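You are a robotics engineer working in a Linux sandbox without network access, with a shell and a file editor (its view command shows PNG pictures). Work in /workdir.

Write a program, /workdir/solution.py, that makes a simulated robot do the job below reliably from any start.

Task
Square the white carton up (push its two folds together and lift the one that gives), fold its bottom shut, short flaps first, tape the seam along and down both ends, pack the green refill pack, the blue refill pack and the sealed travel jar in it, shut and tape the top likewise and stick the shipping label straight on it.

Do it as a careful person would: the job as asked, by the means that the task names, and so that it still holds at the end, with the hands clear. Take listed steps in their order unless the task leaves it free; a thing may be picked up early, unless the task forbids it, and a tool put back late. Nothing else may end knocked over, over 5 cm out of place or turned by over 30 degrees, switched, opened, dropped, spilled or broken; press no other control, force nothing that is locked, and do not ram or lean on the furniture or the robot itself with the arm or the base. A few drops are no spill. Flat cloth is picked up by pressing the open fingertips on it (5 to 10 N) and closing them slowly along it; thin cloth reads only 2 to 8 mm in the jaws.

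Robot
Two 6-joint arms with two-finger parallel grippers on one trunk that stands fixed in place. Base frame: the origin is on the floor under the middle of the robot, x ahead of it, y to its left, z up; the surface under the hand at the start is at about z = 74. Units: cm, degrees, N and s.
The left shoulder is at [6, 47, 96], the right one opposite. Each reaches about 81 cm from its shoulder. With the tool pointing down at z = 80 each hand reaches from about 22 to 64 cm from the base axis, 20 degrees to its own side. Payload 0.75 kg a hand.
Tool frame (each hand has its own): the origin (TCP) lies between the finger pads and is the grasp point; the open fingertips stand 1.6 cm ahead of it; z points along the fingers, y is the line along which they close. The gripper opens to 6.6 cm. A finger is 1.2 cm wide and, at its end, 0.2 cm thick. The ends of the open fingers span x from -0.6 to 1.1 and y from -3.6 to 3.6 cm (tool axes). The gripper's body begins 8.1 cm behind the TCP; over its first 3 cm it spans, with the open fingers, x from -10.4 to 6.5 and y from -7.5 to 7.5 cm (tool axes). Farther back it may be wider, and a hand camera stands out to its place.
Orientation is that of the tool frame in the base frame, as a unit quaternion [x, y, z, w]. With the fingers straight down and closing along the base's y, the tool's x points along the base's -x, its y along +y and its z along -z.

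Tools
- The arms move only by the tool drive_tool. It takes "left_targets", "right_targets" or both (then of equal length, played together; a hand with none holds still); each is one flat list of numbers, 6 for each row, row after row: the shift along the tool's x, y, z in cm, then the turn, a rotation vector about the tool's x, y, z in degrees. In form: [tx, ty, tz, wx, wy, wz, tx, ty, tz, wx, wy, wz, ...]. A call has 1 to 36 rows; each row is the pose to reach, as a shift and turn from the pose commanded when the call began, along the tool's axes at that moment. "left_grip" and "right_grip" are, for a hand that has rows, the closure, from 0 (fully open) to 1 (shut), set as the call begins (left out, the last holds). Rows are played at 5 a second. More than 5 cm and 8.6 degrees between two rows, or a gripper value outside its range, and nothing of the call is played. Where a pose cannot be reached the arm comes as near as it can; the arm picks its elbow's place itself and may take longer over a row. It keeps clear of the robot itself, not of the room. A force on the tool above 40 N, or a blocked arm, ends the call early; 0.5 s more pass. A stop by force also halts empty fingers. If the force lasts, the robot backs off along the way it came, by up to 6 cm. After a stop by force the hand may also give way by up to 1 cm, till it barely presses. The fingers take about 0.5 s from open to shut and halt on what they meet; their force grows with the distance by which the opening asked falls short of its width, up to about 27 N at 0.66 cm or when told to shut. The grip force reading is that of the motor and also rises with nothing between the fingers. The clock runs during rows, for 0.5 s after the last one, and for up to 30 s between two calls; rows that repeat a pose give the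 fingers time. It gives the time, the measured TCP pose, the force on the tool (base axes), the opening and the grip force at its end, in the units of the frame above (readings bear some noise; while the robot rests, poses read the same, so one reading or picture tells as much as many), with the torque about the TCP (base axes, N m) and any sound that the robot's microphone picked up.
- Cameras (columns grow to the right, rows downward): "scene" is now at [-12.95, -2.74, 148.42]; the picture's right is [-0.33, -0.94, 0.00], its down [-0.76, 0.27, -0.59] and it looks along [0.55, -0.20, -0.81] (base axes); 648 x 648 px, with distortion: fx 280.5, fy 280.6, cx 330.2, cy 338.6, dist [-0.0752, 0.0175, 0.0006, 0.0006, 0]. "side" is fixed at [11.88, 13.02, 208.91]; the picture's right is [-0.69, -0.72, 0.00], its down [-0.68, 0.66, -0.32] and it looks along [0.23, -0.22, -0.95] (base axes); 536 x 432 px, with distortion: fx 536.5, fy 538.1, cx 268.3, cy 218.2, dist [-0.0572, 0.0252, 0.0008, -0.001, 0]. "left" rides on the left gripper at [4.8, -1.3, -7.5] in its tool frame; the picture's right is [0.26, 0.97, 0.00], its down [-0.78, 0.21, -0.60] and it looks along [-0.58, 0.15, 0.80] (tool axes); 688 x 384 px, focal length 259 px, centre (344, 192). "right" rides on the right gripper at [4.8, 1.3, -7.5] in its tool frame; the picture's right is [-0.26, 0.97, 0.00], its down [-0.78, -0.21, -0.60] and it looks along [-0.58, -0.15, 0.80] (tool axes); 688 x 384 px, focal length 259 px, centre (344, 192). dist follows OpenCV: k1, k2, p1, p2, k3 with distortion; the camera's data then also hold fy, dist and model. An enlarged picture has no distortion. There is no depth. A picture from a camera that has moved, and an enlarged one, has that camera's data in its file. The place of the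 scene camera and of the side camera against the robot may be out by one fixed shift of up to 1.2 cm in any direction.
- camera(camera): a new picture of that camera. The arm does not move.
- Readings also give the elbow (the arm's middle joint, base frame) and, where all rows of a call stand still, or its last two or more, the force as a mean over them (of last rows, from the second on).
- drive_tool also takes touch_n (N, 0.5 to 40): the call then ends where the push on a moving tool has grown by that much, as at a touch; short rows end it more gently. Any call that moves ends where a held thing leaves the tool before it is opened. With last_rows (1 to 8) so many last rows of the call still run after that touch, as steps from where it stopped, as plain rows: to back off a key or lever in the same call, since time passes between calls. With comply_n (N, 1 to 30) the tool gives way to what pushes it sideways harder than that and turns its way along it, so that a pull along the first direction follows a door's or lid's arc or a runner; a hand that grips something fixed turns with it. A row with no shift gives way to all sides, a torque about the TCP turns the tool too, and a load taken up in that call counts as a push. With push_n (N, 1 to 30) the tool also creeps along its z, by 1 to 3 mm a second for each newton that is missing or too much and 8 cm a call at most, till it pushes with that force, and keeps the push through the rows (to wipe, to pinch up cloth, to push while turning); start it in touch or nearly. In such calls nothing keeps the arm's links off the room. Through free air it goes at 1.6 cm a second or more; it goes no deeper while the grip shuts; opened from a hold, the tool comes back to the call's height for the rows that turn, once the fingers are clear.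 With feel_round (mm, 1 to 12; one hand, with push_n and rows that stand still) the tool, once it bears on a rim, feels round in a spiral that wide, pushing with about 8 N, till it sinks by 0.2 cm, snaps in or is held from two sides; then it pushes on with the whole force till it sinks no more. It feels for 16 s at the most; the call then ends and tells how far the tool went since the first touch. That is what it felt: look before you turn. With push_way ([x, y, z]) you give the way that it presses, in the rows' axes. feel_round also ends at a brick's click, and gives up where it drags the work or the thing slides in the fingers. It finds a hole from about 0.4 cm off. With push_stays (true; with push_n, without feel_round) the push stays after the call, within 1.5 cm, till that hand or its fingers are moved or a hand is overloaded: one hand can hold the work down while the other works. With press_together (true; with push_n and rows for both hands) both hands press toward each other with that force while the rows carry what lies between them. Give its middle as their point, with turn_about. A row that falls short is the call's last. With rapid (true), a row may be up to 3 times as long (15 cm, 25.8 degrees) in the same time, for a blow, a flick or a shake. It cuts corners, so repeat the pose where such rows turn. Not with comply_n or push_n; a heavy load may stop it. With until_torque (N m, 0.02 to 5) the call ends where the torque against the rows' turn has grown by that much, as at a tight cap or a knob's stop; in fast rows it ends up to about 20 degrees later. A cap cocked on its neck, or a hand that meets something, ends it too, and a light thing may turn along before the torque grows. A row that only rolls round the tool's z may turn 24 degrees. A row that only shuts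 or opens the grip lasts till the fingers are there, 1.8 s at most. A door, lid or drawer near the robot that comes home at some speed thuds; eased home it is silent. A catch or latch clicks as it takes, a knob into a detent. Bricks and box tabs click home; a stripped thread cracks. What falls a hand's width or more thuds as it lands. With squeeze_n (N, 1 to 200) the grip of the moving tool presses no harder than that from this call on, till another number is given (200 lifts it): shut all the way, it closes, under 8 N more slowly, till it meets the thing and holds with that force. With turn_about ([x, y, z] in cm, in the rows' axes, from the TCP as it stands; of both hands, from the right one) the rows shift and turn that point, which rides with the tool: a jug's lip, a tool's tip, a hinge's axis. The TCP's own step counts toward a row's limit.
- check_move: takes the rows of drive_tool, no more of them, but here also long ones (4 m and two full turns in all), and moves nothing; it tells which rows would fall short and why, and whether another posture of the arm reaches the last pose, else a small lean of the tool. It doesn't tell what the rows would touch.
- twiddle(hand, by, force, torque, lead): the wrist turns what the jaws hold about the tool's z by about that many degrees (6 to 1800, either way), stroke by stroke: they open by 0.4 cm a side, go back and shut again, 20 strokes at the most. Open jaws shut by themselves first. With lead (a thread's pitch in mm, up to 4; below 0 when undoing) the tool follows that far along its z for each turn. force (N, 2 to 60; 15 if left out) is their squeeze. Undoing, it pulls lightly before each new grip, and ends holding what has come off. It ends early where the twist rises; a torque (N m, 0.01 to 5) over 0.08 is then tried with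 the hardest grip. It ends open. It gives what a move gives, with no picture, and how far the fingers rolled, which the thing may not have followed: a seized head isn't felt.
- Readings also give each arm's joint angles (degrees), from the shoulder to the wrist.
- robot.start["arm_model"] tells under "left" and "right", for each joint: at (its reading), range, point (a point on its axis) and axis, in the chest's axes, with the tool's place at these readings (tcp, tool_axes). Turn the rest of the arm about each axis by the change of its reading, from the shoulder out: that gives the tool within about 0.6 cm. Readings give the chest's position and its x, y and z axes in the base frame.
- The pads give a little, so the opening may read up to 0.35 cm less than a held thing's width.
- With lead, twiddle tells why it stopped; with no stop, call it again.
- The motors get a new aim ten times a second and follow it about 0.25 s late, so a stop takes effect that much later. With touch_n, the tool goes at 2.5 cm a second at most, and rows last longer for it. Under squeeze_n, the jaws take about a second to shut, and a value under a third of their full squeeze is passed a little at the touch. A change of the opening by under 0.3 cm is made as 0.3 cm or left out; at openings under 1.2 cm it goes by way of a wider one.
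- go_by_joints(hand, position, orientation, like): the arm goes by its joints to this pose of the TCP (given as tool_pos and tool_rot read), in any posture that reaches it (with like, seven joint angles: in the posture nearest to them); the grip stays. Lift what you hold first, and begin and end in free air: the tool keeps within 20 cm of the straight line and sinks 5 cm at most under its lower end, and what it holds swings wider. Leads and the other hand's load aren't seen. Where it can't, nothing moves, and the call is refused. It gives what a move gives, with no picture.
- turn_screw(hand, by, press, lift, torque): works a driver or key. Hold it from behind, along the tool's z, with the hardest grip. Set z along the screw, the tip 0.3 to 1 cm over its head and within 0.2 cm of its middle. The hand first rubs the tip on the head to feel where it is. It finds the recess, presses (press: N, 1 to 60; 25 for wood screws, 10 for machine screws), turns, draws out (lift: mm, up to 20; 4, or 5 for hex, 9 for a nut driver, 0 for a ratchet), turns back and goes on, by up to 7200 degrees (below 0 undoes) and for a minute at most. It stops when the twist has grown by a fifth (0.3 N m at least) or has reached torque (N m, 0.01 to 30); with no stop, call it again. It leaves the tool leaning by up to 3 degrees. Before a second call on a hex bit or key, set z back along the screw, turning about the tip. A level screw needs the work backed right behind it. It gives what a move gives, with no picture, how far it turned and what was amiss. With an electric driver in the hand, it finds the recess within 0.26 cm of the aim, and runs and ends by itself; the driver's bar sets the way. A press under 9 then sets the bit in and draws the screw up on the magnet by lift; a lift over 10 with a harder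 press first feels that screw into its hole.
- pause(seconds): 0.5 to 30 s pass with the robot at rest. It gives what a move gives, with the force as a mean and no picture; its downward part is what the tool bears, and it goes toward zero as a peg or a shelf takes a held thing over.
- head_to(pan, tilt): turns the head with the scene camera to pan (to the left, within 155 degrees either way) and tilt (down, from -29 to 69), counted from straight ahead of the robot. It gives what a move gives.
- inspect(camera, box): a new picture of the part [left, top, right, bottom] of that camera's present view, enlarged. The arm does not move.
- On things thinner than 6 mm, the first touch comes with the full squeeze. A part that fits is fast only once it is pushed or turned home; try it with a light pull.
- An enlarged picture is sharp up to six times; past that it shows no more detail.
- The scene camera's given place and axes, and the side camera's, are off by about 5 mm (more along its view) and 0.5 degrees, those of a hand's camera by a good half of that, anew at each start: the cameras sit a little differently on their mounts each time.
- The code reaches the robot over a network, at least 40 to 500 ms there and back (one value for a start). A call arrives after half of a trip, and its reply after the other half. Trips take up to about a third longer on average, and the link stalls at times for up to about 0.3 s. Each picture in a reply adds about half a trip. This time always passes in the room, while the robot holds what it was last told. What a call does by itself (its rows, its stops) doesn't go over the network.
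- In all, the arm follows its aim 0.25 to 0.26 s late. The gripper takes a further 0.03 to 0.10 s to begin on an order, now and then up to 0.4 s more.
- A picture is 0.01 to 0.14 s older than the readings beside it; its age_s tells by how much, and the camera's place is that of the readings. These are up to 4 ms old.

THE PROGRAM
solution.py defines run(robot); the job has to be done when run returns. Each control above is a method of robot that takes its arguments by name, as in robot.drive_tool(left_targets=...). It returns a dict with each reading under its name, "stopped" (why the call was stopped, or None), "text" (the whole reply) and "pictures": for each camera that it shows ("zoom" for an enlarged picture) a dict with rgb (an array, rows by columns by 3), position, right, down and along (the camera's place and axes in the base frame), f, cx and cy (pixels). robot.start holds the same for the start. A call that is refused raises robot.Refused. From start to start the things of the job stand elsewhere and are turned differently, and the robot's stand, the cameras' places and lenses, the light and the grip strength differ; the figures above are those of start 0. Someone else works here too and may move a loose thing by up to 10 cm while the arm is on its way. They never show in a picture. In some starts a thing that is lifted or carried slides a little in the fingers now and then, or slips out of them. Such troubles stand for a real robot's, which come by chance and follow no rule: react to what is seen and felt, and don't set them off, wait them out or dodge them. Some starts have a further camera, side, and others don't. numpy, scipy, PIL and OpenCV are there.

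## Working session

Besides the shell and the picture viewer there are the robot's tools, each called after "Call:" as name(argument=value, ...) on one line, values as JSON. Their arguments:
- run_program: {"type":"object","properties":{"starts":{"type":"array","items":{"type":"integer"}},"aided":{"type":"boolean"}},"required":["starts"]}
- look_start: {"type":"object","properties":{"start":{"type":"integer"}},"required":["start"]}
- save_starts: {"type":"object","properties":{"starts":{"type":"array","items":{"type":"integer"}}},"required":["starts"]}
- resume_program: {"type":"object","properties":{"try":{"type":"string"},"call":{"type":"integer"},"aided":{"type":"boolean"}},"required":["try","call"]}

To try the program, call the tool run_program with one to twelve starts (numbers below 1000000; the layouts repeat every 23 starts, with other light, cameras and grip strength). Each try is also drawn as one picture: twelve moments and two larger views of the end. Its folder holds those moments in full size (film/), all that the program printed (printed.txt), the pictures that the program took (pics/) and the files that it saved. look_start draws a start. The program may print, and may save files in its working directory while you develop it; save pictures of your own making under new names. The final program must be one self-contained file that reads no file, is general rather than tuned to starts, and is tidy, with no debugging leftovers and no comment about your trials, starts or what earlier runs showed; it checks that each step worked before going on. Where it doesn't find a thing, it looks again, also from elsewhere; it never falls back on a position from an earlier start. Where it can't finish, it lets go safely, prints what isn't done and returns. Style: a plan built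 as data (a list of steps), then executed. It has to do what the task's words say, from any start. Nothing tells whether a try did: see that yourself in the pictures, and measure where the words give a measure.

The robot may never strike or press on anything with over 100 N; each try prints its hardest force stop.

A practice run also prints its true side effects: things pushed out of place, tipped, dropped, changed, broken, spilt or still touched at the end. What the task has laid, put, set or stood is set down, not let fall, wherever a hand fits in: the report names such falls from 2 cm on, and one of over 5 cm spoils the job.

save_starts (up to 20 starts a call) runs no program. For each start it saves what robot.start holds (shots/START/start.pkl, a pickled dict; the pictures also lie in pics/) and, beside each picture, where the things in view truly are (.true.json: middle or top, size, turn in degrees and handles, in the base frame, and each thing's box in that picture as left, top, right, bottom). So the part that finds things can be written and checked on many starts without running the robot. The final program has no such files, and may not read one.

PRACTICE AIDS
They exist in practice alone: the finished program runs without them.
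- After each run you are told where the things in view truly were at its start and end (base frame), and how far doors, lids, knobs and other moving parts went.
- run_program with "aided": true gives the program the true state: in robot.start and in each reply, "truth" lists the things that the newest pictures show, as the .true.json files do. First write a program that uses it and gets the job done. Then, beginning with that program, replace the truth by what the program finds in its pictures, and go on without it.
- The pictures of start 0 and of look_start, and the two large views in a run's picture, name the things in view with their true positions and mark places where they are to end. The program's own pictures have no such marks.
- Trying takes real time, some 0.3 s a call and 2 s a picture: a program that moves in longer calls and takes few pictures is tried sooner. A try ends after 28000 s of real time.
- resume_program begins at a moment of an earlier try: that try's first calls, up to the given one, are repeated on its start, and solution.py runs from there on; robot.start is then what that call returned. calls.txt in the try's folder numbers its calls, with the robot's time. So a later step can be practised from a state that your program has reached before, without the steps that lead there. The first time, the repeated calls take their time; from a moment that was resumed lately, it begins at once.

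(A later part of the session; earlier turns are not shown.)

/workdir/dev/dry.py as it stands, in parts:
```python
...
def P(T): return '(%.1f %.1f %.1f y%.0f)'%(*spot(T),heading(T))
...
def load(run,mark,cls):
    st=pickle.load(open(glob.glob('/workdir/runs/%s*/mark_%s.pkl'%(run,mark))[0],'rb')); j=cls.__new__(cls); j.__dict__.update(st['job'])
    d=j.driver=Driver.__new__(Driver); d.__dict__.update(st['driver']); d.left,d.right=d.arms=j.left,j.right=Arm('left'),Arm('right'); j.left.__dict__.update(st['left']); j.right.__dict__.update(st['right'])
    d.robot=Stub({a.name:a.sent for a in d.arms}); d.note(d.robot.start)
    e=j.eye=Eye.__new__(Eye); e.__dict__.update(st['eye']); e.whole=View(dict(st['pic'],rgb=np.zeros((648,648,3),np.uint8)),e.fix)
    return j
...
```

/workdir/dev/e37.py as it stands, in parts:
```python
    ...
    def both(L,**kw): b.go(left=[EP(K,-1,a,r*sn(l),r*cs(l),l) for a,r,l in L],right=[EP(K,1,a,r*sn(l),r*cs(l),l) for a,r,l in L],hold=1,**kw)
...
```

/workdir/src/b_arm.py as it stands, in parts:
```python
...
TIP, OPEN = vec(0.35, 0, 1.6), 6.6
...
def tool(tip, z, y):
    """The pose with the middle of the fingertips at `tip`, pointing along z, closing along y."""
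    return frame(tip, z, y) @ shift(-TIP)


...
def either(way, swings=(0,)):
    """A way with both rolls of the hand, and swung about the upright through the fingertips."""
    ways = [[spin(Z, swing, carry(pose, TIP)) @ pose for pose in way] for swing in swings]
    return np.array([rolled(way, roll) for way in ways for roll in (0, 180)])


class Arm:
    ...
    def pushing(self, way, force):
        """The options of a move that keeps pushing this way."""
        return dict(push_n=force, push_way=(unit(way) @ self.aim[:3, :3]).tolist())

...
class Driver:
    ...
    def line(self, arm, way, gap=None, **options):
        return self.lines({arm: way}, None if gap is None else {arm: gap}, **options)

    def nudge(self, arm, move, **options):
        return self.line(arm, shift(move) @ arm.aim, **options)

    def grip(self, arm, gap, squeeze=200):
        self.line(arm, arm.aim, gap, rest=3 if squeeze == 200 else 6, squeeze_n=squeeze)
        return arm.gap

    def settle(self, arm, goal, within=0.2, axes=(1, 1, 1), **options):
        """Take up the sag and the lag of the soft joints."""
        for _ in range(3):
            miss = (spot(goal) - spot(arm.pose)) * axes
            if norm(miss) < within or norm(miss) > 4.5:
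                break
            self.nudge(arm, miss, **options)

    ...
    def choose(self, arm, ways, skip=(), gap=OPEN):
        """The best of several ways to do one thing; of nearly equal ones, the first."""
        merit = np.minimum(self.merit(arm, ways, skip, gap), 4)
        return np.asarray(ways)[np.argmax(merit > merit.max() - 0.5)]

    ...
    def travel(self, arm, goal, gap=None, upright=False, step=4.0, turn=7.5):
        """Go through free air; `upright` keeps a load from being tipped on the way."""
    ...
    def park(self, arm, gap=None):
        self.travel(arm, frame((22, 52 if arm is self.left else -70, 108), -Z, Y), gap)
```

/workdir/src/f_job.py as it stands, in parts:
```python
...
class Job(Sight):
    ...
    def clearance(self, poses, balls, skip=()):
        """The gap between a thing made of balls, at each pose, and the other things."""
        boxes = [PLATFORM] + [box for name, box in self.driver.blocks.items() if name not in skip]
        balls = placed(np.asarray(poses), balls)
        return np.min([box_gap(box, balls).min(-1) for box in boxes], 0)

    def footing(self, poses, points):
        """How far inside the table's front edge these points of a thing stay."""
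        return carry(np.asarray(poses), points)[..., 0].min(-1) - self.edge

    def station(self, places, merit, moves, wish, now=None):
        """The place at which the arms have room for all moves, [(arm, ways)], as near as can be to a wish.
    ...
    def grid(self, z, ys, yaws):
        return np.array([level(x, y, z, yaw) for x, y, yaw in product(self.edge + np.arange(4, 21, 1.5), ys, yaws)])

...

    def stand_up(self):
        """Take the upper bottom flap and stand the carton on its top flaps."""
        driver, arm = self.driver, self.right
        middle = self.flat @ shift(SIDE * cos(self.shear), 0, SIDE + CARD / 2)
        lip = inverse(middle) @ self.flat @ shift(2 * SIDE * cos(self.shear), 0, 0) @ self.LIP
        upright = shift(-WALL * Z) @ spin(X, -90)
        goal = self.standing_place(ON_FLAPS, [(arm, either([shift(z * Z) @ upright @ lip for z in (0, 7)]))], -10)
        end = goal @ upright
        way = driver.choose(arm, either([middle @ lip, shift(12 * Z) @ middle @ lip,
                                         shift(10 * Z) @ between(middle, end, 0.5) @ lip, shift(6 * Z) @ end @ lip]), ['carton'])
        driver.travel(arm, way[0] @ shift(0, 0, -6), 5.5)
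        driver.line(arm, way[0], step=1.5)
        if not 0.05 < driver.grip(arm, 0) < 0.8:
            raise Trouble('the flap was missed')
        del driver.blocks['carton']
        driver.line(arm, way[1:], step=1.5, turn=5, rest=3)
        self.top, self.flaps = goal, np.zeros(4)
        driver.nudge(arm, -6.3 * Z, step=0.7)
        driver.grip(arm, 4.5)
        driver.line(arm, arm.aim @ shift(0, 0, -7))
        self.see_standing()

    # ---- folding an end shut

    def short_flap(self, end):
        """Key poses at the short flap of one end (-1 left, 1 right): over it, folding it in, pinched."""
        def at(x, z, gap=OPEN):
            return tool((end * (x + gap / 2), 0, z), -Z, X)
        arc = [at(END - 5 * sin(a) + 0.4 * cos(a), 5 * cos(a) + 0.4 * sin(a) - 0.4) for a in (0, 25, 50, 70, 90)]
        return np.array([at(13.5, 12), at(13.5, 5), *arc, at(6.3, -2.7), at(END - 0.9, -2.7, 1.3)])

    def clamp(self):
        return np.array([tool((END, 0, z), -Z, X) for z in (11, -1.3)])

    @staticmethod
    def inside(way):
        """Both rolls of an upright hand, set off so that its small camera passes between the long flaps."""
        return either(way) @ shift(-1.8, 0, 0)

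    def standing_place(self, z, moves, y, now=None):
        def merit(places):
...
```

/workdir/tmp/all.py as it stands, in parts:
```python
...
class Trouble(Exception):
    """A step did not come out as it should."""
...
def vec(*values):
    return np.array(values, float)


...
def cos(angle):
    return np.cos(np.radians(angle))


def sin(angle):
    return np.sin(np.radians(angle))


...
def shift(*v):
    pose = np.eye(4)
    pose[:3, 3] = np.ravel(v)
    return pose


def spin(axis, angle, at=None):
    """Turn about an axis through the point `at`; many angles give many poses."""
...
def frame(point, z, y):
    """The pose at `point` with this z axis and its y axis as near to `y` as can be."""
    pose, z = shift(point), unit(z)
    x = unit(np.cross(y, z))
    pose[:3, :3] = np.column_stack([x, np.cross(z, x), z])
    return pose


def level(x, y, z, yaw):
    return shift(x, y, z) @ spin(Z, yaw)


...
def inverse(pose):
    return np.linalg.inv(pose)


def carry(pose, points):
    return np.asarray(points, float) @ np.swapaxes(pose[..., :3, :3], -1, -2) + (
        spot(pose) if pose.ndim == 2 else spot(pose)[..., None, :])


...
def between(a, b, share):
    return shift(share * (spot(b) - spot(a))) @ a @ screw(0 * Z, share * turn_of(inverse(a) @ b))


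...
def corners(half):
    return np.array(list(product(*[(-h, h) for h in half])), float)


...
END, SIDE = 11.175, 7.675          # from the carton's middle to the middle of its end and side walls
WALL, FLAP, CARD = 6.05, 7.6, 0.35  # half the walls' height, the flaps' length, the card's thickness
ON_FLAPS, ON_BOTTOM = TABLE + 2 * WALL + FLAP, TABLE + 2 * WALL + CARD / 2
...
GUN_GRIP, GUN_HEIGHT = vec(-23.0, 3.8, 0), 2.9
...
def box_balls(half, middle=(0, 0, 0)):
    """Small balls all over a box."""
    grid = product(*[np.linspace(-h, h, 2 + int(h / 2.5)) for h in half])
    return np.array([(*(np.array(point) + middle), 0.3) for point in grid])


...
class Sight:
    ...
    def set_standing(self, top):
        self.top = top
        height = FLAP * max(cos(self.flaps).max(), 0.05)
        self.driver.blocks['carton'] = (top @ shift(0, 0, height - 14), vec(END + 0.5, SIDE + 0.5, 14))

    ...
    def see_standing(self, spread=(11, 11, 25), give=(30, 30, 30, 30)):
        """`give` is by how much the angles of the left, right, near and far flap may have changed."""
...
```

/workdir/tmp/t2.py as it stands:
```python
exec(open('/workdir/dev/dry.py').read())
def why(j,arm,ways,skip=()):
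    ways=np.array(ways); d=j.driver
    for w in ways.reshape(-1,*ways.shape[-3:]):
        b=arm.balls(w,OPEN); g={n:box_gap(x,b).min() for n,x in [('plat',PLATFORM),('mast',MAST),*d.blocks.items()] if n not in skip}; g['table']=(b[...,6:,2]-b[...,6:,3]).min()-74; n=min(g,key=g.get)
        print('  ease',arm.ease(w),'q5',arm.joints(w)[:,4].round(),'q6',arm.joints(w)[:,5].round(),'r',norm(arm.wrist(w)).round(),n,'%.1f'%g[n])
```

```bash
cd /workdir && grep -h -A14 "^def GP\|^def gunstate" dev/x*.py | cut -c1-230 | head -40; echo ---; cat dev/e45.py dev/e46.py | cut -c1-230; for r in 065 066 067 068 069 070; do d=$(ls -d runs/$r*); echo "== $d"; grep -v "^TEXT \['stops" $d/printed.txt | cut -c1-170 | head -16; done
```

```text
def gunstate(b,K=None,tag=''):
    b.cam('side'); b.cam('scene'); t=b.tr['blue tape gun']; H=np.array(t['handles'][0]); d=unit(np.array(t['centre'])-H)
    p,R=b.pose('right'); y=unit(R[:,1]-d*(d@R[:,1])); a=d*cs(10.5)-y*sn(10.5); bb=y*cs(10.5)+d*sn(10.5); P=H+a*23.15-bb*3.8
    p0,R0=b.cmd['right']; Rg=frame(a,bb)
    if K is not None:
        q=P-K.O; print(tag,'roller u %.1f w %.1f h %.1f lean %.0f side %.0f'%(q@K.u,q@K.w,q[2],np.degrees(np.arctan2(-a@K.u,-a[2])),np.degrees(np.arcsin(a@K.w))),'F',b.last['right_contact_force'],'err',p-p0,'old' if t['time']<b.la
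    return Rg.T@(p0-P),Rg.T@R0
def GP(K,a,c,h,lean,T):
    Rg=frame(-Z*cs(lean)-K.u*sn(lean),-K.u*cs(lean)+Z*sn(lean))
    return K.B(a,c,h)+Rg@T[0],Rg@T[1]
--
def gunstate(b,K=None,tag=''):
    P,Rg,ph,e=guntrue(b); p0,R0=b.cmd['right']; p,R=b.pose('right'); a=Rg[:,2]; n=Rg[:,0]
    if K is not None:
        q=P-K.O; K.q=V(q@K.u,q@K.w,q[2]); print(tag,'roller u %.1f w %.1f h %.1f lean %.0f tilt %.1f yaw %.1f'%(*K.q,np.degrees(np.arctan2(-a@K.u,-a[2])),np.degrees(np.arcsin(n[2])),np.degrees(np.arcsin(n@K.u))),'(ph %.1f e %.1f)'
    return Rg.T@(p0-P),Rg.T@R0
---
def run(robot):
    b=bot(robot); b.cam('scene')
    K=Box(b); P=V(36,-48,108)
    b.go(right=[(P,rot(Y,-52)@DOWN)],turn=3,hold=4); b.go(right=(P,rot(Y,-30)@DOWN),turn=3,hold=2)
    T=gunstate(b,K)
    g=lambda a,c,h,l:GP(K,a,c,h,l,T)
    for w in[(4,0,4,35),(4,0,-1,35),(10,0,-1,35),(10,0,-1,25),(13,0,4,25)]: print(w,'%.0f'%feasible(b,'right',[g(*w)]),end=' ')
    b.go(right=[g(14,9,4,30),g(7,9,4,35),g(5,0,4,35)],step=2,turn=4); T=gunstate(b,K,'over'); b.mark('over',T=T); K.look('over')
    for h in(1.5,0,-1.5): b.go(right=g(5+(1.5-h)*0.7,0,h,35),step=0.5); gunstate(b,K,'down')
    K.look('down')
    for a in(10,13): b.go(right=g(a,0,-1.5,30),step=0.5); gunstate(b,K,'pull')
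    K.look('pulled')
    b.go(right=g(13,0,5,25),step=0.5); gunstate(b,K,'up'); K.look('up')
def run(robot):
    b=bot(robot); b.cam('scene')
    K=Box(b); T=gunstate(b,K)
    g=lambda a,c,h,l:GP(K,a,c,h,l,T)
    b.go(right=g(3.5,0,3,35),step=1); T=gunstate(b,K); b.go(right=g(3.5,0,2.3,35),step=1); T=gunstate(b,K)
    for h in(1.8,1.4,1.0,0.6,0.2): b.go(right=g(3.5+(1.8-h)*.6,0,h,35),step=0.5); gunstate(b,K,'down')
    K.look('down'); c=0
    for a in(5.5,6.5,7.5,8.5,9.5,10.5,11.5): c-=K.q[1]*0.7; b.go(right=g(a,c,0.2,35),step=0.5); gunstate(b,K,'pull')
    K.look('pulled'); b.mark('pulled',T=T,c=c)
    for w in[(13,c,-1,40),(12,c,-3,45),(12,c,-5,50),(12,c,-5,40)]: print(w,'%.0f'%feasible(b,'right',[g(*w)]),end=' ')
== runs/065_start16
    gun [ 39.8 -55.2  76.9] [7.7 5.5 0. ] 25.0 0
    gun [ 34.2 -50.6 101.9] [-0.7  1.  -9.5] -130.0 94
 roller u 38.2 w -7.4 h 4.4 lean -5 side -4 F [2.1, -1.1, -10.4] err [-0.19  0.04 -1.07] 
over roller u -3.5 w -1.2 h 6.4 lean 33 side -1 F [-9.4, -3.3, -6.8] err [-0.55 -0.47 -1.16] 
MARK over 19
down roller u -5.6 w -0.3 h 3.7 lean 36 side -1 F [0.5, -0.7, 2.0] err [-0.32 -0.11 -0.63] 
down roller u -5.8 w -0.4 h 2.3 lean 36 side -1 F [0.6, 0.2, 1.8] err [-0.33 -0.13 -0.54] 
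down roller u -5.9 w -0.4 h 1.6 lean 36 side -1 F [0.6, -1.5, 1.7] err [-0.28 -0.11 -0.59] 
down roller u -6.2 w -0.2 h 1.6 lean 37 side 0 F [1.0, 0.3, 4.3] err [-0.22  0.05 -0.16] 
down roller u -7.0 w -0.1 h 1.5 lean 38 side 0 F [1.6, 0.5, 6.7] err [-0.16  0.16  0.13] 
pull roller u -5.2 w -0.3 h 1.5 lean 41 side -1 F [10.2, 3.6, -0.4] err [ 0.01  0.4  -0.59] 
pull roller u -2.5 w -0.2 h 1.6 lean 42 side -0 F [9.7, 3.3, 0.2] err [ 0.01  0.45 -0.6 ] 
pull roller u 0.3 w -0.2 h 1.7 lean 43 side -0 F [11.1, 3.5, 0.2] err [ 0.08  0.46 -0.58] 
pull roller u 3.5 w -0.4 h 1.6 lean 42 side -1 F [8.5, 0.5, 0.9] err [ 0.04  0.45 -0.6 ] 
MARK pulled 50
up roller u 7.1 w -1.2 h 3.3 lean 36 side -2 F [1.0, 0.6, -11.1] err [-0.3   0.03 -1.99] 
== runs/066_start16
    gun [ 39.8 -55.2  76.9] [7.7 5.5 0. ] 25.0 0
== runs/067_start16
down roller u -2.6 w -0.1 h 1.5 lean 46 side -0 F [1.1, -1.1, 10.9] err [-0.    0.36  0.5 ] 
pull roller u 4.5 w -0.7 h 1.5 lean 46 side -1 F [-5.8, 3.1, 7.0] err [-0.08  0.91  0.25] 
up roller u 10.2 w -1.0 h 4.4 lean 36 side -2 F [2.2, 0.3, -10.3] err [-0.23 -0.05 -1.92] 
down roller u -1.3 w 8.7 h 2.0 lean 15 side 20 F [-0.6, 0.2, 5.0] err [-0.15  0.27  0.16] 
pull roller u 7.4 w 11.0 h 2.0 lean 15 side 26 F [10.1, 5.8, -1.0] err [-0.    0.27 -0.89] 
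up roller u 9.2 w 7.5 h 5.7 lean 12 side 17 F [1.8, 0.8, -11.3] err [-0.21 -0.06 -2.12] 
down roller u -0.1 w 4.4 h 1.4 lean 64 side 14 F [1.7, -2.1, 4.5] err [-0.11  0.25 -0.15] 
pull roller u 6.9 w 4.1 h 1.5 lean 66 side 13 F [-8.1, 4.8, 2.8] err [-0.37  0.67 -0.65] 
up roller u 10.5 w 3.8 h 5.0 lean 57 side 12 F [0.7, 0.7, -11.5] err [-0.44  0.2  -1.92] 
down roller u -1.0 w 10.7 h 2.3 lean -11 side 26 F [6.3, 11.2, 6.4] err [-0.64  0.63 -0.45] 
pull roller u 4.9 w 13.7 h 2.5 lean -5 side 34 F [11.3, 11.7, 1.2] err [-0.35  0.48 -1.27] 
up roller u 7.6 w 8.4 h 5.4 lean -7 side 19 F [2.6, 2.0, -11.1] err [-0.27  0.08 -2.23] 
['back bottom flap', 'back top flap', 'back wall', 'blue tape gun', 'front bottom flap', 'front top flap', 'inside', 'label feeder', 'left bottom flap', 'left top flap', 
== runs/068_start16
    box [ 31.65 -14.95  87.6 ] u [-0.43 -0.9   0.  ] yaw -116 v [-0. -0. -1.] {'bbf': 90, 'btf': -2, 'bw': 88, 'fbf': 87, 'ftf': 0, 'lbf': 90, 'lw': 92, 'rbf': 90, 'rw': 
 roller u 34.0 w 20.4 h -10.9 lean -6 side -0 F [-5.7, 1.7, -10.7] err [-0.38  0.01 -0.83] 
Traceback (most recent call last):
  File "solution.py", line 364, in run
    b.go(right=[g(20,0,5,40),g(6,0,5,50)],step=2,turn=4); T=gunstate(b,K,'over'); b.mark('over',T=T); K.look('over')
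    ~~~~^^^^^^^^^^^^^^^^^^^^^^^^^^^^^^^^^^^^^^^^^^^^^^^^
  File "solution.py", line 99, in go
    return s.play(paths,**kw)
           ~~~~~~^^^^^^^^^^^^
  File "solution.py", line 70, in play
    if margin(q)<0: raise RuntimeError(('limit',h,i,q))
                    ^^^^^^^^^^^^^^^^^^^^^^^^^^^^^^^^^^^
== runs/069_start16
    box [ 31.65 -14.95  87.6 ] u [-0.43 -0.9   0.  ] yaw -116 v [-0. -0. -1.] {'bbf': 90, 'btf': -2, 'bw': 88, 'fbf': 87, 'ftf': 0, 'lbf': 90, 'lw': 92, 'rbf': 90, 'rw': 
 roller u 34.0 w 20.4 h -10.9 lean -6 side -0 F [-6.1, 2.5, -11.0] err [-0.43  0.   -0.81] 
(4, 0, 4, 35) 47 (4, 0, -1, 35) 54 (10, 0, -1, 35) 44 (10, 0, -1, 25) 42 (13, 0, 4, 25) 32 over roller u 3.4 w 2.1 h 5.9 lean 39 side 4 F [-0.5, -3.5, -12.0] err [-0.33  
MARK over 353
    box [ 31.65 -14.95  87.6 ] u [-0.43 -0.9   0.  ] yaw -116 v [-0. -0. -1.] {'bbf': 90, 'btf': -2, 'bw': 88, 'fbf': 87, 'ftf': 0, 'lbf': 90, 'lw': 92, 'rbf': 90, 'rw': 
down roller u 4.6 w 0.2 h 1.9 lean 36 side 0 F [0.0, 6.3, 4.2] err [-0.19  0.14 -0.42] 
TEXT ['heard: rip']
down roller u 4.8 w 0.2 h 1.4 lean 38 side -0 F [0.7, 2.9, 6.9] err [-0.11 -0.03  0.1 ] 
down roller u 4.7 w 0.3 h 1.3 lean 42 side -0 F [0.2, 1.1, 10.1] err [ 0.03 -0.2   0.61] 
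    box [ 31.65 -14.95  87.6 ] u [-0.43 -0.9   0.  ] yaw -116 v [-0. -0. -1.] {'bbf': 90, 'btf': -2, 'bw': 88, 'fbf': 90, 'ftf': 0, 'lbf': 90, 'lw': 92, 'rbf': 90, 'rw': 
pull roller u 6.3 w 0.7 h 1.3 lean 40 side 1 F [-1.6, -3.2, -4.6] err [-0.08 -0.08  0.15] 
pull roller u 9.3 w 1.4 h 1.4 lean 40 side 2 F [2.7, 3.0, 5.0] err [0.01 0.09 0.26] 
    box [ 31.65 -14.95  87.6 ] u [-0.43 -0.9   0.  ] yaw -116 v [-0. -0. -1.] {'bbf': 90, 'btf': -2, 'bw': 88, 'fbf': 87, 'ftf': 0, 'lbf': 90, 'lw': 92, 'rbf': 90, 'rw': 
up roller u 12.8 w 1.6 h 5.2 lean 26 side 3 F [-0.7, -3.0, -12.4] err [-0.32  0.01 -0.68] 
    box [ 31.65 -14.95  87.6 ] u [-0.43 -0.9   0.  ] yaw -116 v [-0. -0. -1.] {'bbf': 90, 'btf': -2, 'bw': 88, 'fbf': 87, 'ftf': 0, 'lbf': 90, 'lw': 92, 'rbf': 90, 'rw': 
== runs/070_start16
    box [ 31.65 -14.95  87.6 ] u [-0.43 -0.9   0.  ] yaw -116 v [-0. -0. -1.] {'bbf': 90, 'btf': -2, 'bw': 88, 'fbf': 87, 'ftf': 0, 'lbf': 90, 'lw': 92, 'rbf': 90, 'rw': 
 roller u 3.3 w 2.6 h 6.0 lean 39 tilt -5.8 yaw 0.4 (ph -3.2 e 0.1) F [1.3, -4.8, -11.7] err [-0.33 -0.01 -0.79]
 roller u 3.8 w 0.4 h 2.8 lean 35 tilt -0.1 yaw -0.9 (ph -3.0 e 0.1) F [-1.7, -4.9, -12.0] err [-0.23 -0.16 -0.77]
 roller u 3.2 w 0.5 h 2.7 lean 35 tilt -1.1 yaw 0.4 (ph -4.2 e 0.1) F [0.9, 5.2, 3.1] err [-0.   -0.   -0.43]
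down roller u 3.6 w 0.1 h 1.9 lean 35 tilt 0.1 yaw -0.7 (ph -3.2 e 0.0) F [2.4, 5.4, 3.5] err [-0.03  0.01 -0.37]
down roller u 3.5 w 0.1 h 1.8 lean 36 tilt 0.0 yaw -0.3 (ph -4.0 e 0.1) F [1.6, 5.0, 5.4] err [ 0.01 -0.03 -0.18]
down roller u 3.7 w 0.2 h 1.6 lean 36 tilt -0.1 yaw -0.9 (ph -4.0 e 0.1) F [1.9, 4.2, 6.1] err [-0.04 -0.01 -0.09]
TEXT ['heard: rip']
down roller u 3.6 w 0.1 h 1.4 lean 37 tilt -0.2 yaw -0.5 (ph -4.5 e 0.3) F [2.3, 4.0, 6.1] err [-0.03 -0.01 -0.  ]
down roller u 3.7 w 0.0 h 1.3 lean 37 tilt 0.1 yaw -0.7 (ph -4.2 e 0.1) F [1.5, 3.1, 7.1] err [-0.08 -0.04  0.21]
    box [ 31.65 -14.95  87.6 ] u [-0.43 -0.9   0.  ] yaw -116 v [-0. -0. -1.] {'bbf': 90, 'btf': -2, 'bw': 88, 'fbf': 90, 'ftf': 0, 'lbf': 90, 'lw': 92, 'rbf': 90, 'rw': 
pull roller u 4.3 w -0.0 h 1.4 lean 38 tilt -0.1 yaw -0.3 (ph -4.8 e 0.1) F [3.2, 5.1, 3.9] err [0.02 0.18 0.13]
pull roller u 5.2 w 0.0 h 1.4 lean 38 tilt -0.1 yaw -0.2 (ph -4.8 e 0.1) F [1.8, 4.4, 3.9] err [-0.07  0.15  0.09]
pull roller u 6.2 w -0.1 h 1.4 lean 38 tilt 1.1 yaw -2.0 (ph -2.5 e 0.0) F [2.9, 3.3, 4.6] err [-0.09  0.14  0.1 ]
pull roller u 7.1 w 0.0 h 1.4 lean 38 tilt 1.1 yaw -2.0 (ph -2.8 e 0.0) F [2.6, 4.7, 4.9] err [-0.09  0.15  0.04]
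pull roller u 8.2 w 0.1 h 1.4 lean 38 tilt 1.0 yaw -1.9 (ph -2.8 e 0.0) F [3.0, 4.1, 3.4] err [-0.1   0.12  0.02]
```

```bash
cd /workdir && python3 - <<'P'
s=open('src/f_job.py').read()
a=s.index("    def stand_up")
s=s[:a]+'''    def stand_up(self):
        """Take the upper bottom flap and stand the carton on its top flaps."""
        driver, arm = self.driver, self.right
        middle = self.flat @ shift(SIDE * cos(self.shear), 0, SIDE + CARD / 2)
        lip = inverse(middle) @ self.flat @ shift(2 * SIDE * cos(self.shear), 0, 0) @ self.LIP
        upright = shift(-WALL * Z) @ spin(X, -90)
        goal = self.closing_place(ON_FLAPS, [(arm, either([shift(z * Z) @ upright @ lip for z in (0, 7)]))])
        end = goal @ upright
        way = driver.choose(arm, either([middle @ lip, shift(12 * Z) @ middle @ lip,
                                         shift(10 * Z) @ between(middle, end, 0.5) @ lip, shift(6 * Z) @ end @ lip]), ['carton'])
        driver.travel(arm, way[0] @ shift(0, 0, -6), 5.5)
        driver.line(arm, way[0], step=1.5)
        if not 0.05 < driver.grip(arm, 0) < 0.8:
            raise Trouble('the flap was missed')
        del driver.blocks['carton']
        driver.line(arm, way[1:], step=1.5, turn=5, rest=3)
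        self.top, self.flaps = goal, np.zeros(4)
        driver.nudge(arm, -6.3 * Z, step=0.7)
        driver.grip(arm, 4.5)
        driver.line(arm, arm.aim @ shift(0, 0, -7))
        self.see_standing()

    # ---- folding an end shut

    @staticmethod
    def short_flap(end, flare=0.0):
        """Ways for the open hand to fold the short flap of one end (-1 left, 1 right) down, and to pinch it."""
        def way(lean):
            tips = [(12.6 + flare, 11), (12.4 + flare, 6.5), (10.6, 4.6), (9, 3), (7.6, 1), (7.2, -0.8), (7.4, -2.7)]
            gaps = [OPEN] * len(tips) + [1.3 + 0.04 * lean]
            across = end * vec(cos(lean), 0, -sin(lean))
            return [tool(vec(end * x, 0, z) + across * gap / 2, (-sin(lean), 0, -cos(lean)), X)
                    for (x, z), gap in zip(tips + [(END - 0.9, -2.7)], gaps)]

        leans = (0, 10, 18) if end < 0 else (0,)
        return np.concatenate([either(way(lean)) @ shift(-1.8, 0, 0) @ spin(Y, -0.45 * lean, TIP) for lean in leans])

    FAR_FLAP = either([tool((6.5, y, z), (-1, 0, -1), Y) for y, z in (
        (9.6, 10.5), (9.4, 6.5), (7.2, 5), (5.6, 3.6), (3.8, 2), (3, 0.5))])
    NEAR_FLAP = either([tool((-2, y, z), (0.33, 0.71, -0.62), (1, -0.47, 0)) for y, z in (
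        (-11, 9), (-9.4, 6.3), (-6.5, 5.5), (-4.2, 4.2), (-2.4, 2.3), (0, 1.2), (1.4, 0.9), (1.4, 0.4))], (0, -20))
    STEADY = either([tool((-5, -5.5, z), (0.55, 0.55, -0.62), (1, -1, 0)) for z in (2.5, 0.4)], (0, -20))

    def standing_place(self, z, moves, y, now=None):
        def merit(places):
            return np.minimum(self.clearance(places, box_balls((END, SIDE, 13.6), (0, 0, -6)), ['carton']) - 1,
                              self.footing(places, corners((END, SIDE, 0))))

        places = self.grid(z, np.arange(-28, 7, 2), range(-120, -59, 10))
        return self.station(places, merit, moves, level(self.edge + 11, y, z, -90), now)

    def closing_place(self, z, moves=(), now=None):
        taping = [self.gun_at(*key) @ self.gun_hold(35, roll) for roll in (0, 180) for key in self.TAPING]
        return self.standing_place(z, [
            (self.left, self.NEAR_FLAP[:, [0, -1]]), (self.right, np.reshape(taping, (2, -1, 4, 4))),
            (self.right, self.short_flap(-1)[:, [0, -1]]), (self.right, self.short_flap(1)[:, [0, -1]]),
            (self.right, self.FAR_FLAP[:, [0, -1]]), (self.left, self.STEADY), *moves], -19, now)

    def crease(self, end):
        """Fold a short flap so far in that it stays shut."""
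        driver, arm, k = self.driver, self.right, int(end > 0)
        for _ in range(4):
            if self.flaps[k] > 78:
                return
            flare = FLAP * max(-sin(self.flaps[k]), 0)
            way = driver.choose(arm, self.top @ self.short_flap(end, flare), ['carton'])
            driver.travel(arm, way[0], OPEN)
            if self.see_standing(give=(12, 12, 12, 12)):
                continue
            driver.line(arm, way[1:-1], step=0.9, touch_n=25)
            lean = np.degrees(np.arcsin(abs(way[0][:3, 2] @ self.top[:3, 0])))
            driver.line(arm, way[-1], 1.3 + 0.04 * lean, step=0.9, rest=4)
            driver.line(arm, [way[-2], shift(13 * Z) @ way[-2]], OPEN, step=1.5)
            self.flaps[k] = 80
            self.see_standing((6, 6, 20), np.where(np.arange(4) == k, 70, 15))
        raise Trouble('a short flap does not stay shut')

    def fold_long_flaps(self):
        """Fold the far flap and then the near one; the left hand stays on the seam and holds both."""
        driver, left, right = self.driver, self.left, self.right
        near = driver.choose(left, self.top @ self.NEAR_FLAP, ['carton'], 0)
        far = driver.choose(right, self.top @ self.FAR_FLAP, ['carton'], 0)
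        driver.travel(right, far[0], 0)
        driver.line(right, far[1:], step=0.9, touch_n=25)
        driver.line(right, right.aim, rest=5, push_stays=True, **right.pushing(-Z, 7))
        self.flaps[3] = 88
        self.see_standing((4, 4, 15), (5, 5, 15, 30))
        near = driver.choose(left, self.top @ self.NEAR_FLAP, ['carton'], 0)
        driver.travel(left, near[0], 0)
        driver.line(left, near[1:-1], step=0.9, touch_n=25)
        driver.settle(left, near[-2], 0.3, X + Y)
        driver.line(left, left.aim, rest=6, push_stays=True, **left.pushing(-Z, 12))
        driver.nudge(right, 10 * Z + 3 * self.top[:3, 0])
        self.flaps[2] = 86
        self.set_standing(self.top)
        driver.park(right)
        self.see_standing((3, 3, 10), (0, 0, 60, 60))
        if self.flaps.min() < 75:
            raise Trouble('the long flaps are not shut')

    # ---- taping

    TAPING = [(-15, 2, 15), (-12.6, -6, 5), (-12.3, 0.8, 10), (0, 1.4, 35), (12.6, -6, 60), (13.5, -6, 30)]

    @staticmethod
    def gun_at(x, z, lean):
        """The gun with its roller at this place over the seam, its handle leaning to the right."""
        return frame((x, 0, z), Y, (-cos(lean), 0, sin(lean)))

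    @staticmethod
    def gun_hold(pitch, roll):
        """The hand on the gun's handle, in the gun's axes; at pitch 0 the fingers point to the nose."""
        return frame(GUN_GRIP, (cos(pitch), 0, sin(pitch)), Y) @ spin(Z, roll)
'''
open('src/f_job.py','w').write(s)
P
cat > tmp/t.py <<'P'
exec(open('/workdir/tmp/t2.py').read())
j=load('094',4,Dry); t0=time.time()
for z in (ON_FLAPS,ON_BOTTOM):
    T=j.closing_place(z); print(P(T),j.margin,time.time()-t0)
    if z==ON_BOTTOM: break
    for arm,w in[(j.left,j.NEAR_FLAP[:,[0,-1]]),(j.right,np.reshape([j.gun_at(*k)@j.gun_hold(35,r) for r in(0,180) for k in j.TAPING],(2,-1,4,4))),(j.right,j.short_flap(-1)[:,[0,-1]]),(j.right,j.FAR_FLAP[:,[0,-1]]),(j.left,j.STEADY)]: why(j,arm,T@w,['carton']); print()
w=j.short_flap(-1)[4][-1]; print(carry(w,[(-7.7,0,-10.2),(6.6,0,-7.5)]))
P
python3 tmp/t.py
```

```text
(33.5 -18.0 93.7 y-90) 2.5 0.5269513130187988
  ease [-0.2  0.6] q5 [75. 58.] q6 [112. 113.] r [59. 58.] plat 10.7
  ease [-0.6  0.2] q5 [76. 59.] q6 [-66. -65.] r [60. 59.] mast 12.1
  ease [4.2 4.2] q5 [50. 34.] q6 [123. 129.] r [55. 55.] plat 12.2
  ease [3.7 3.7] q5 [51. 35.] q6 [-55. -49.] r [55. 55.] mast 14.7

  ease [ 2.8  4.3  2.8 11.1  9.8 12.3] q5 [84. 82. 87. 52. 82. 57.] q6 [ 68.  70.  66.  40. -50.  -3.] r [56. 55. 56. 38. 27. 32.] gun 18.3
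  ease [ 2.8  4.3  2.8  8.7  9.8 -0.6] q5 [84. 82. 87. 52. 82. 57.] q6 [-112. -110. -114. -140.  130.  177.] r [56. 55. 56. 38. 27. 32.] gun 18.3

  ease [-0.8  8.9] q5 [111.  75.] q6 [-119. -122.] r [60. 50.] plat 18.0
  ease [-2.7  6.6] q5 [119.  78.] q6 [57. 53.] r [62. 52.] feeder 18.1
  ease [ 1.1 10.8] q5 [98. 67.] q6 [-122. -131.] r [58. 48.] plat 17.8
  ease [ 0.7 10.3] q5 [95. 62.] q6 [57. 52.] r [58. 49.] feeder 18.5
  ease [2.7 8.8] q5 [91. 62.] q6 [-126. -140.] r [56. 47.] plat 17.7
  ease [ 3.6 10.4] q5 [79. 49.] q6 [56. 50.] r [55. 46.] feeder 18.9

  ease [13.  12.6] q5 [74. 58.] q6 [89. 72.] r [44. 34.] gun 16.2
  ease [12.9 12.6] q5 [74. 58.] q6 [ -90. -106.] r [45. 34.] leaflet 16.5

  ease [6.8 6.3] q5 [35. 33.] q6 [116. 111.] r [51. 50.] plat 9.8
  ease [7.  6.5] q5 [36. 34.] q6 [-62. -67.] r [51. 51.] plat 12.1
  ease [2.6 1.9] q5 [19. 15.] q6 [160. 157.] r [49. 48.] plat 11.1
  ease [3.  2.2] q5 [20. 17.] q6 [-18. -21.] r [49. 49.] plat 13.3

(33.5 -20.0 86.3 y-90) 2.5 1.0525884628295898
[[-7.3 -8.1  9.8]
 [-8.7  5.7  5.3]]
```

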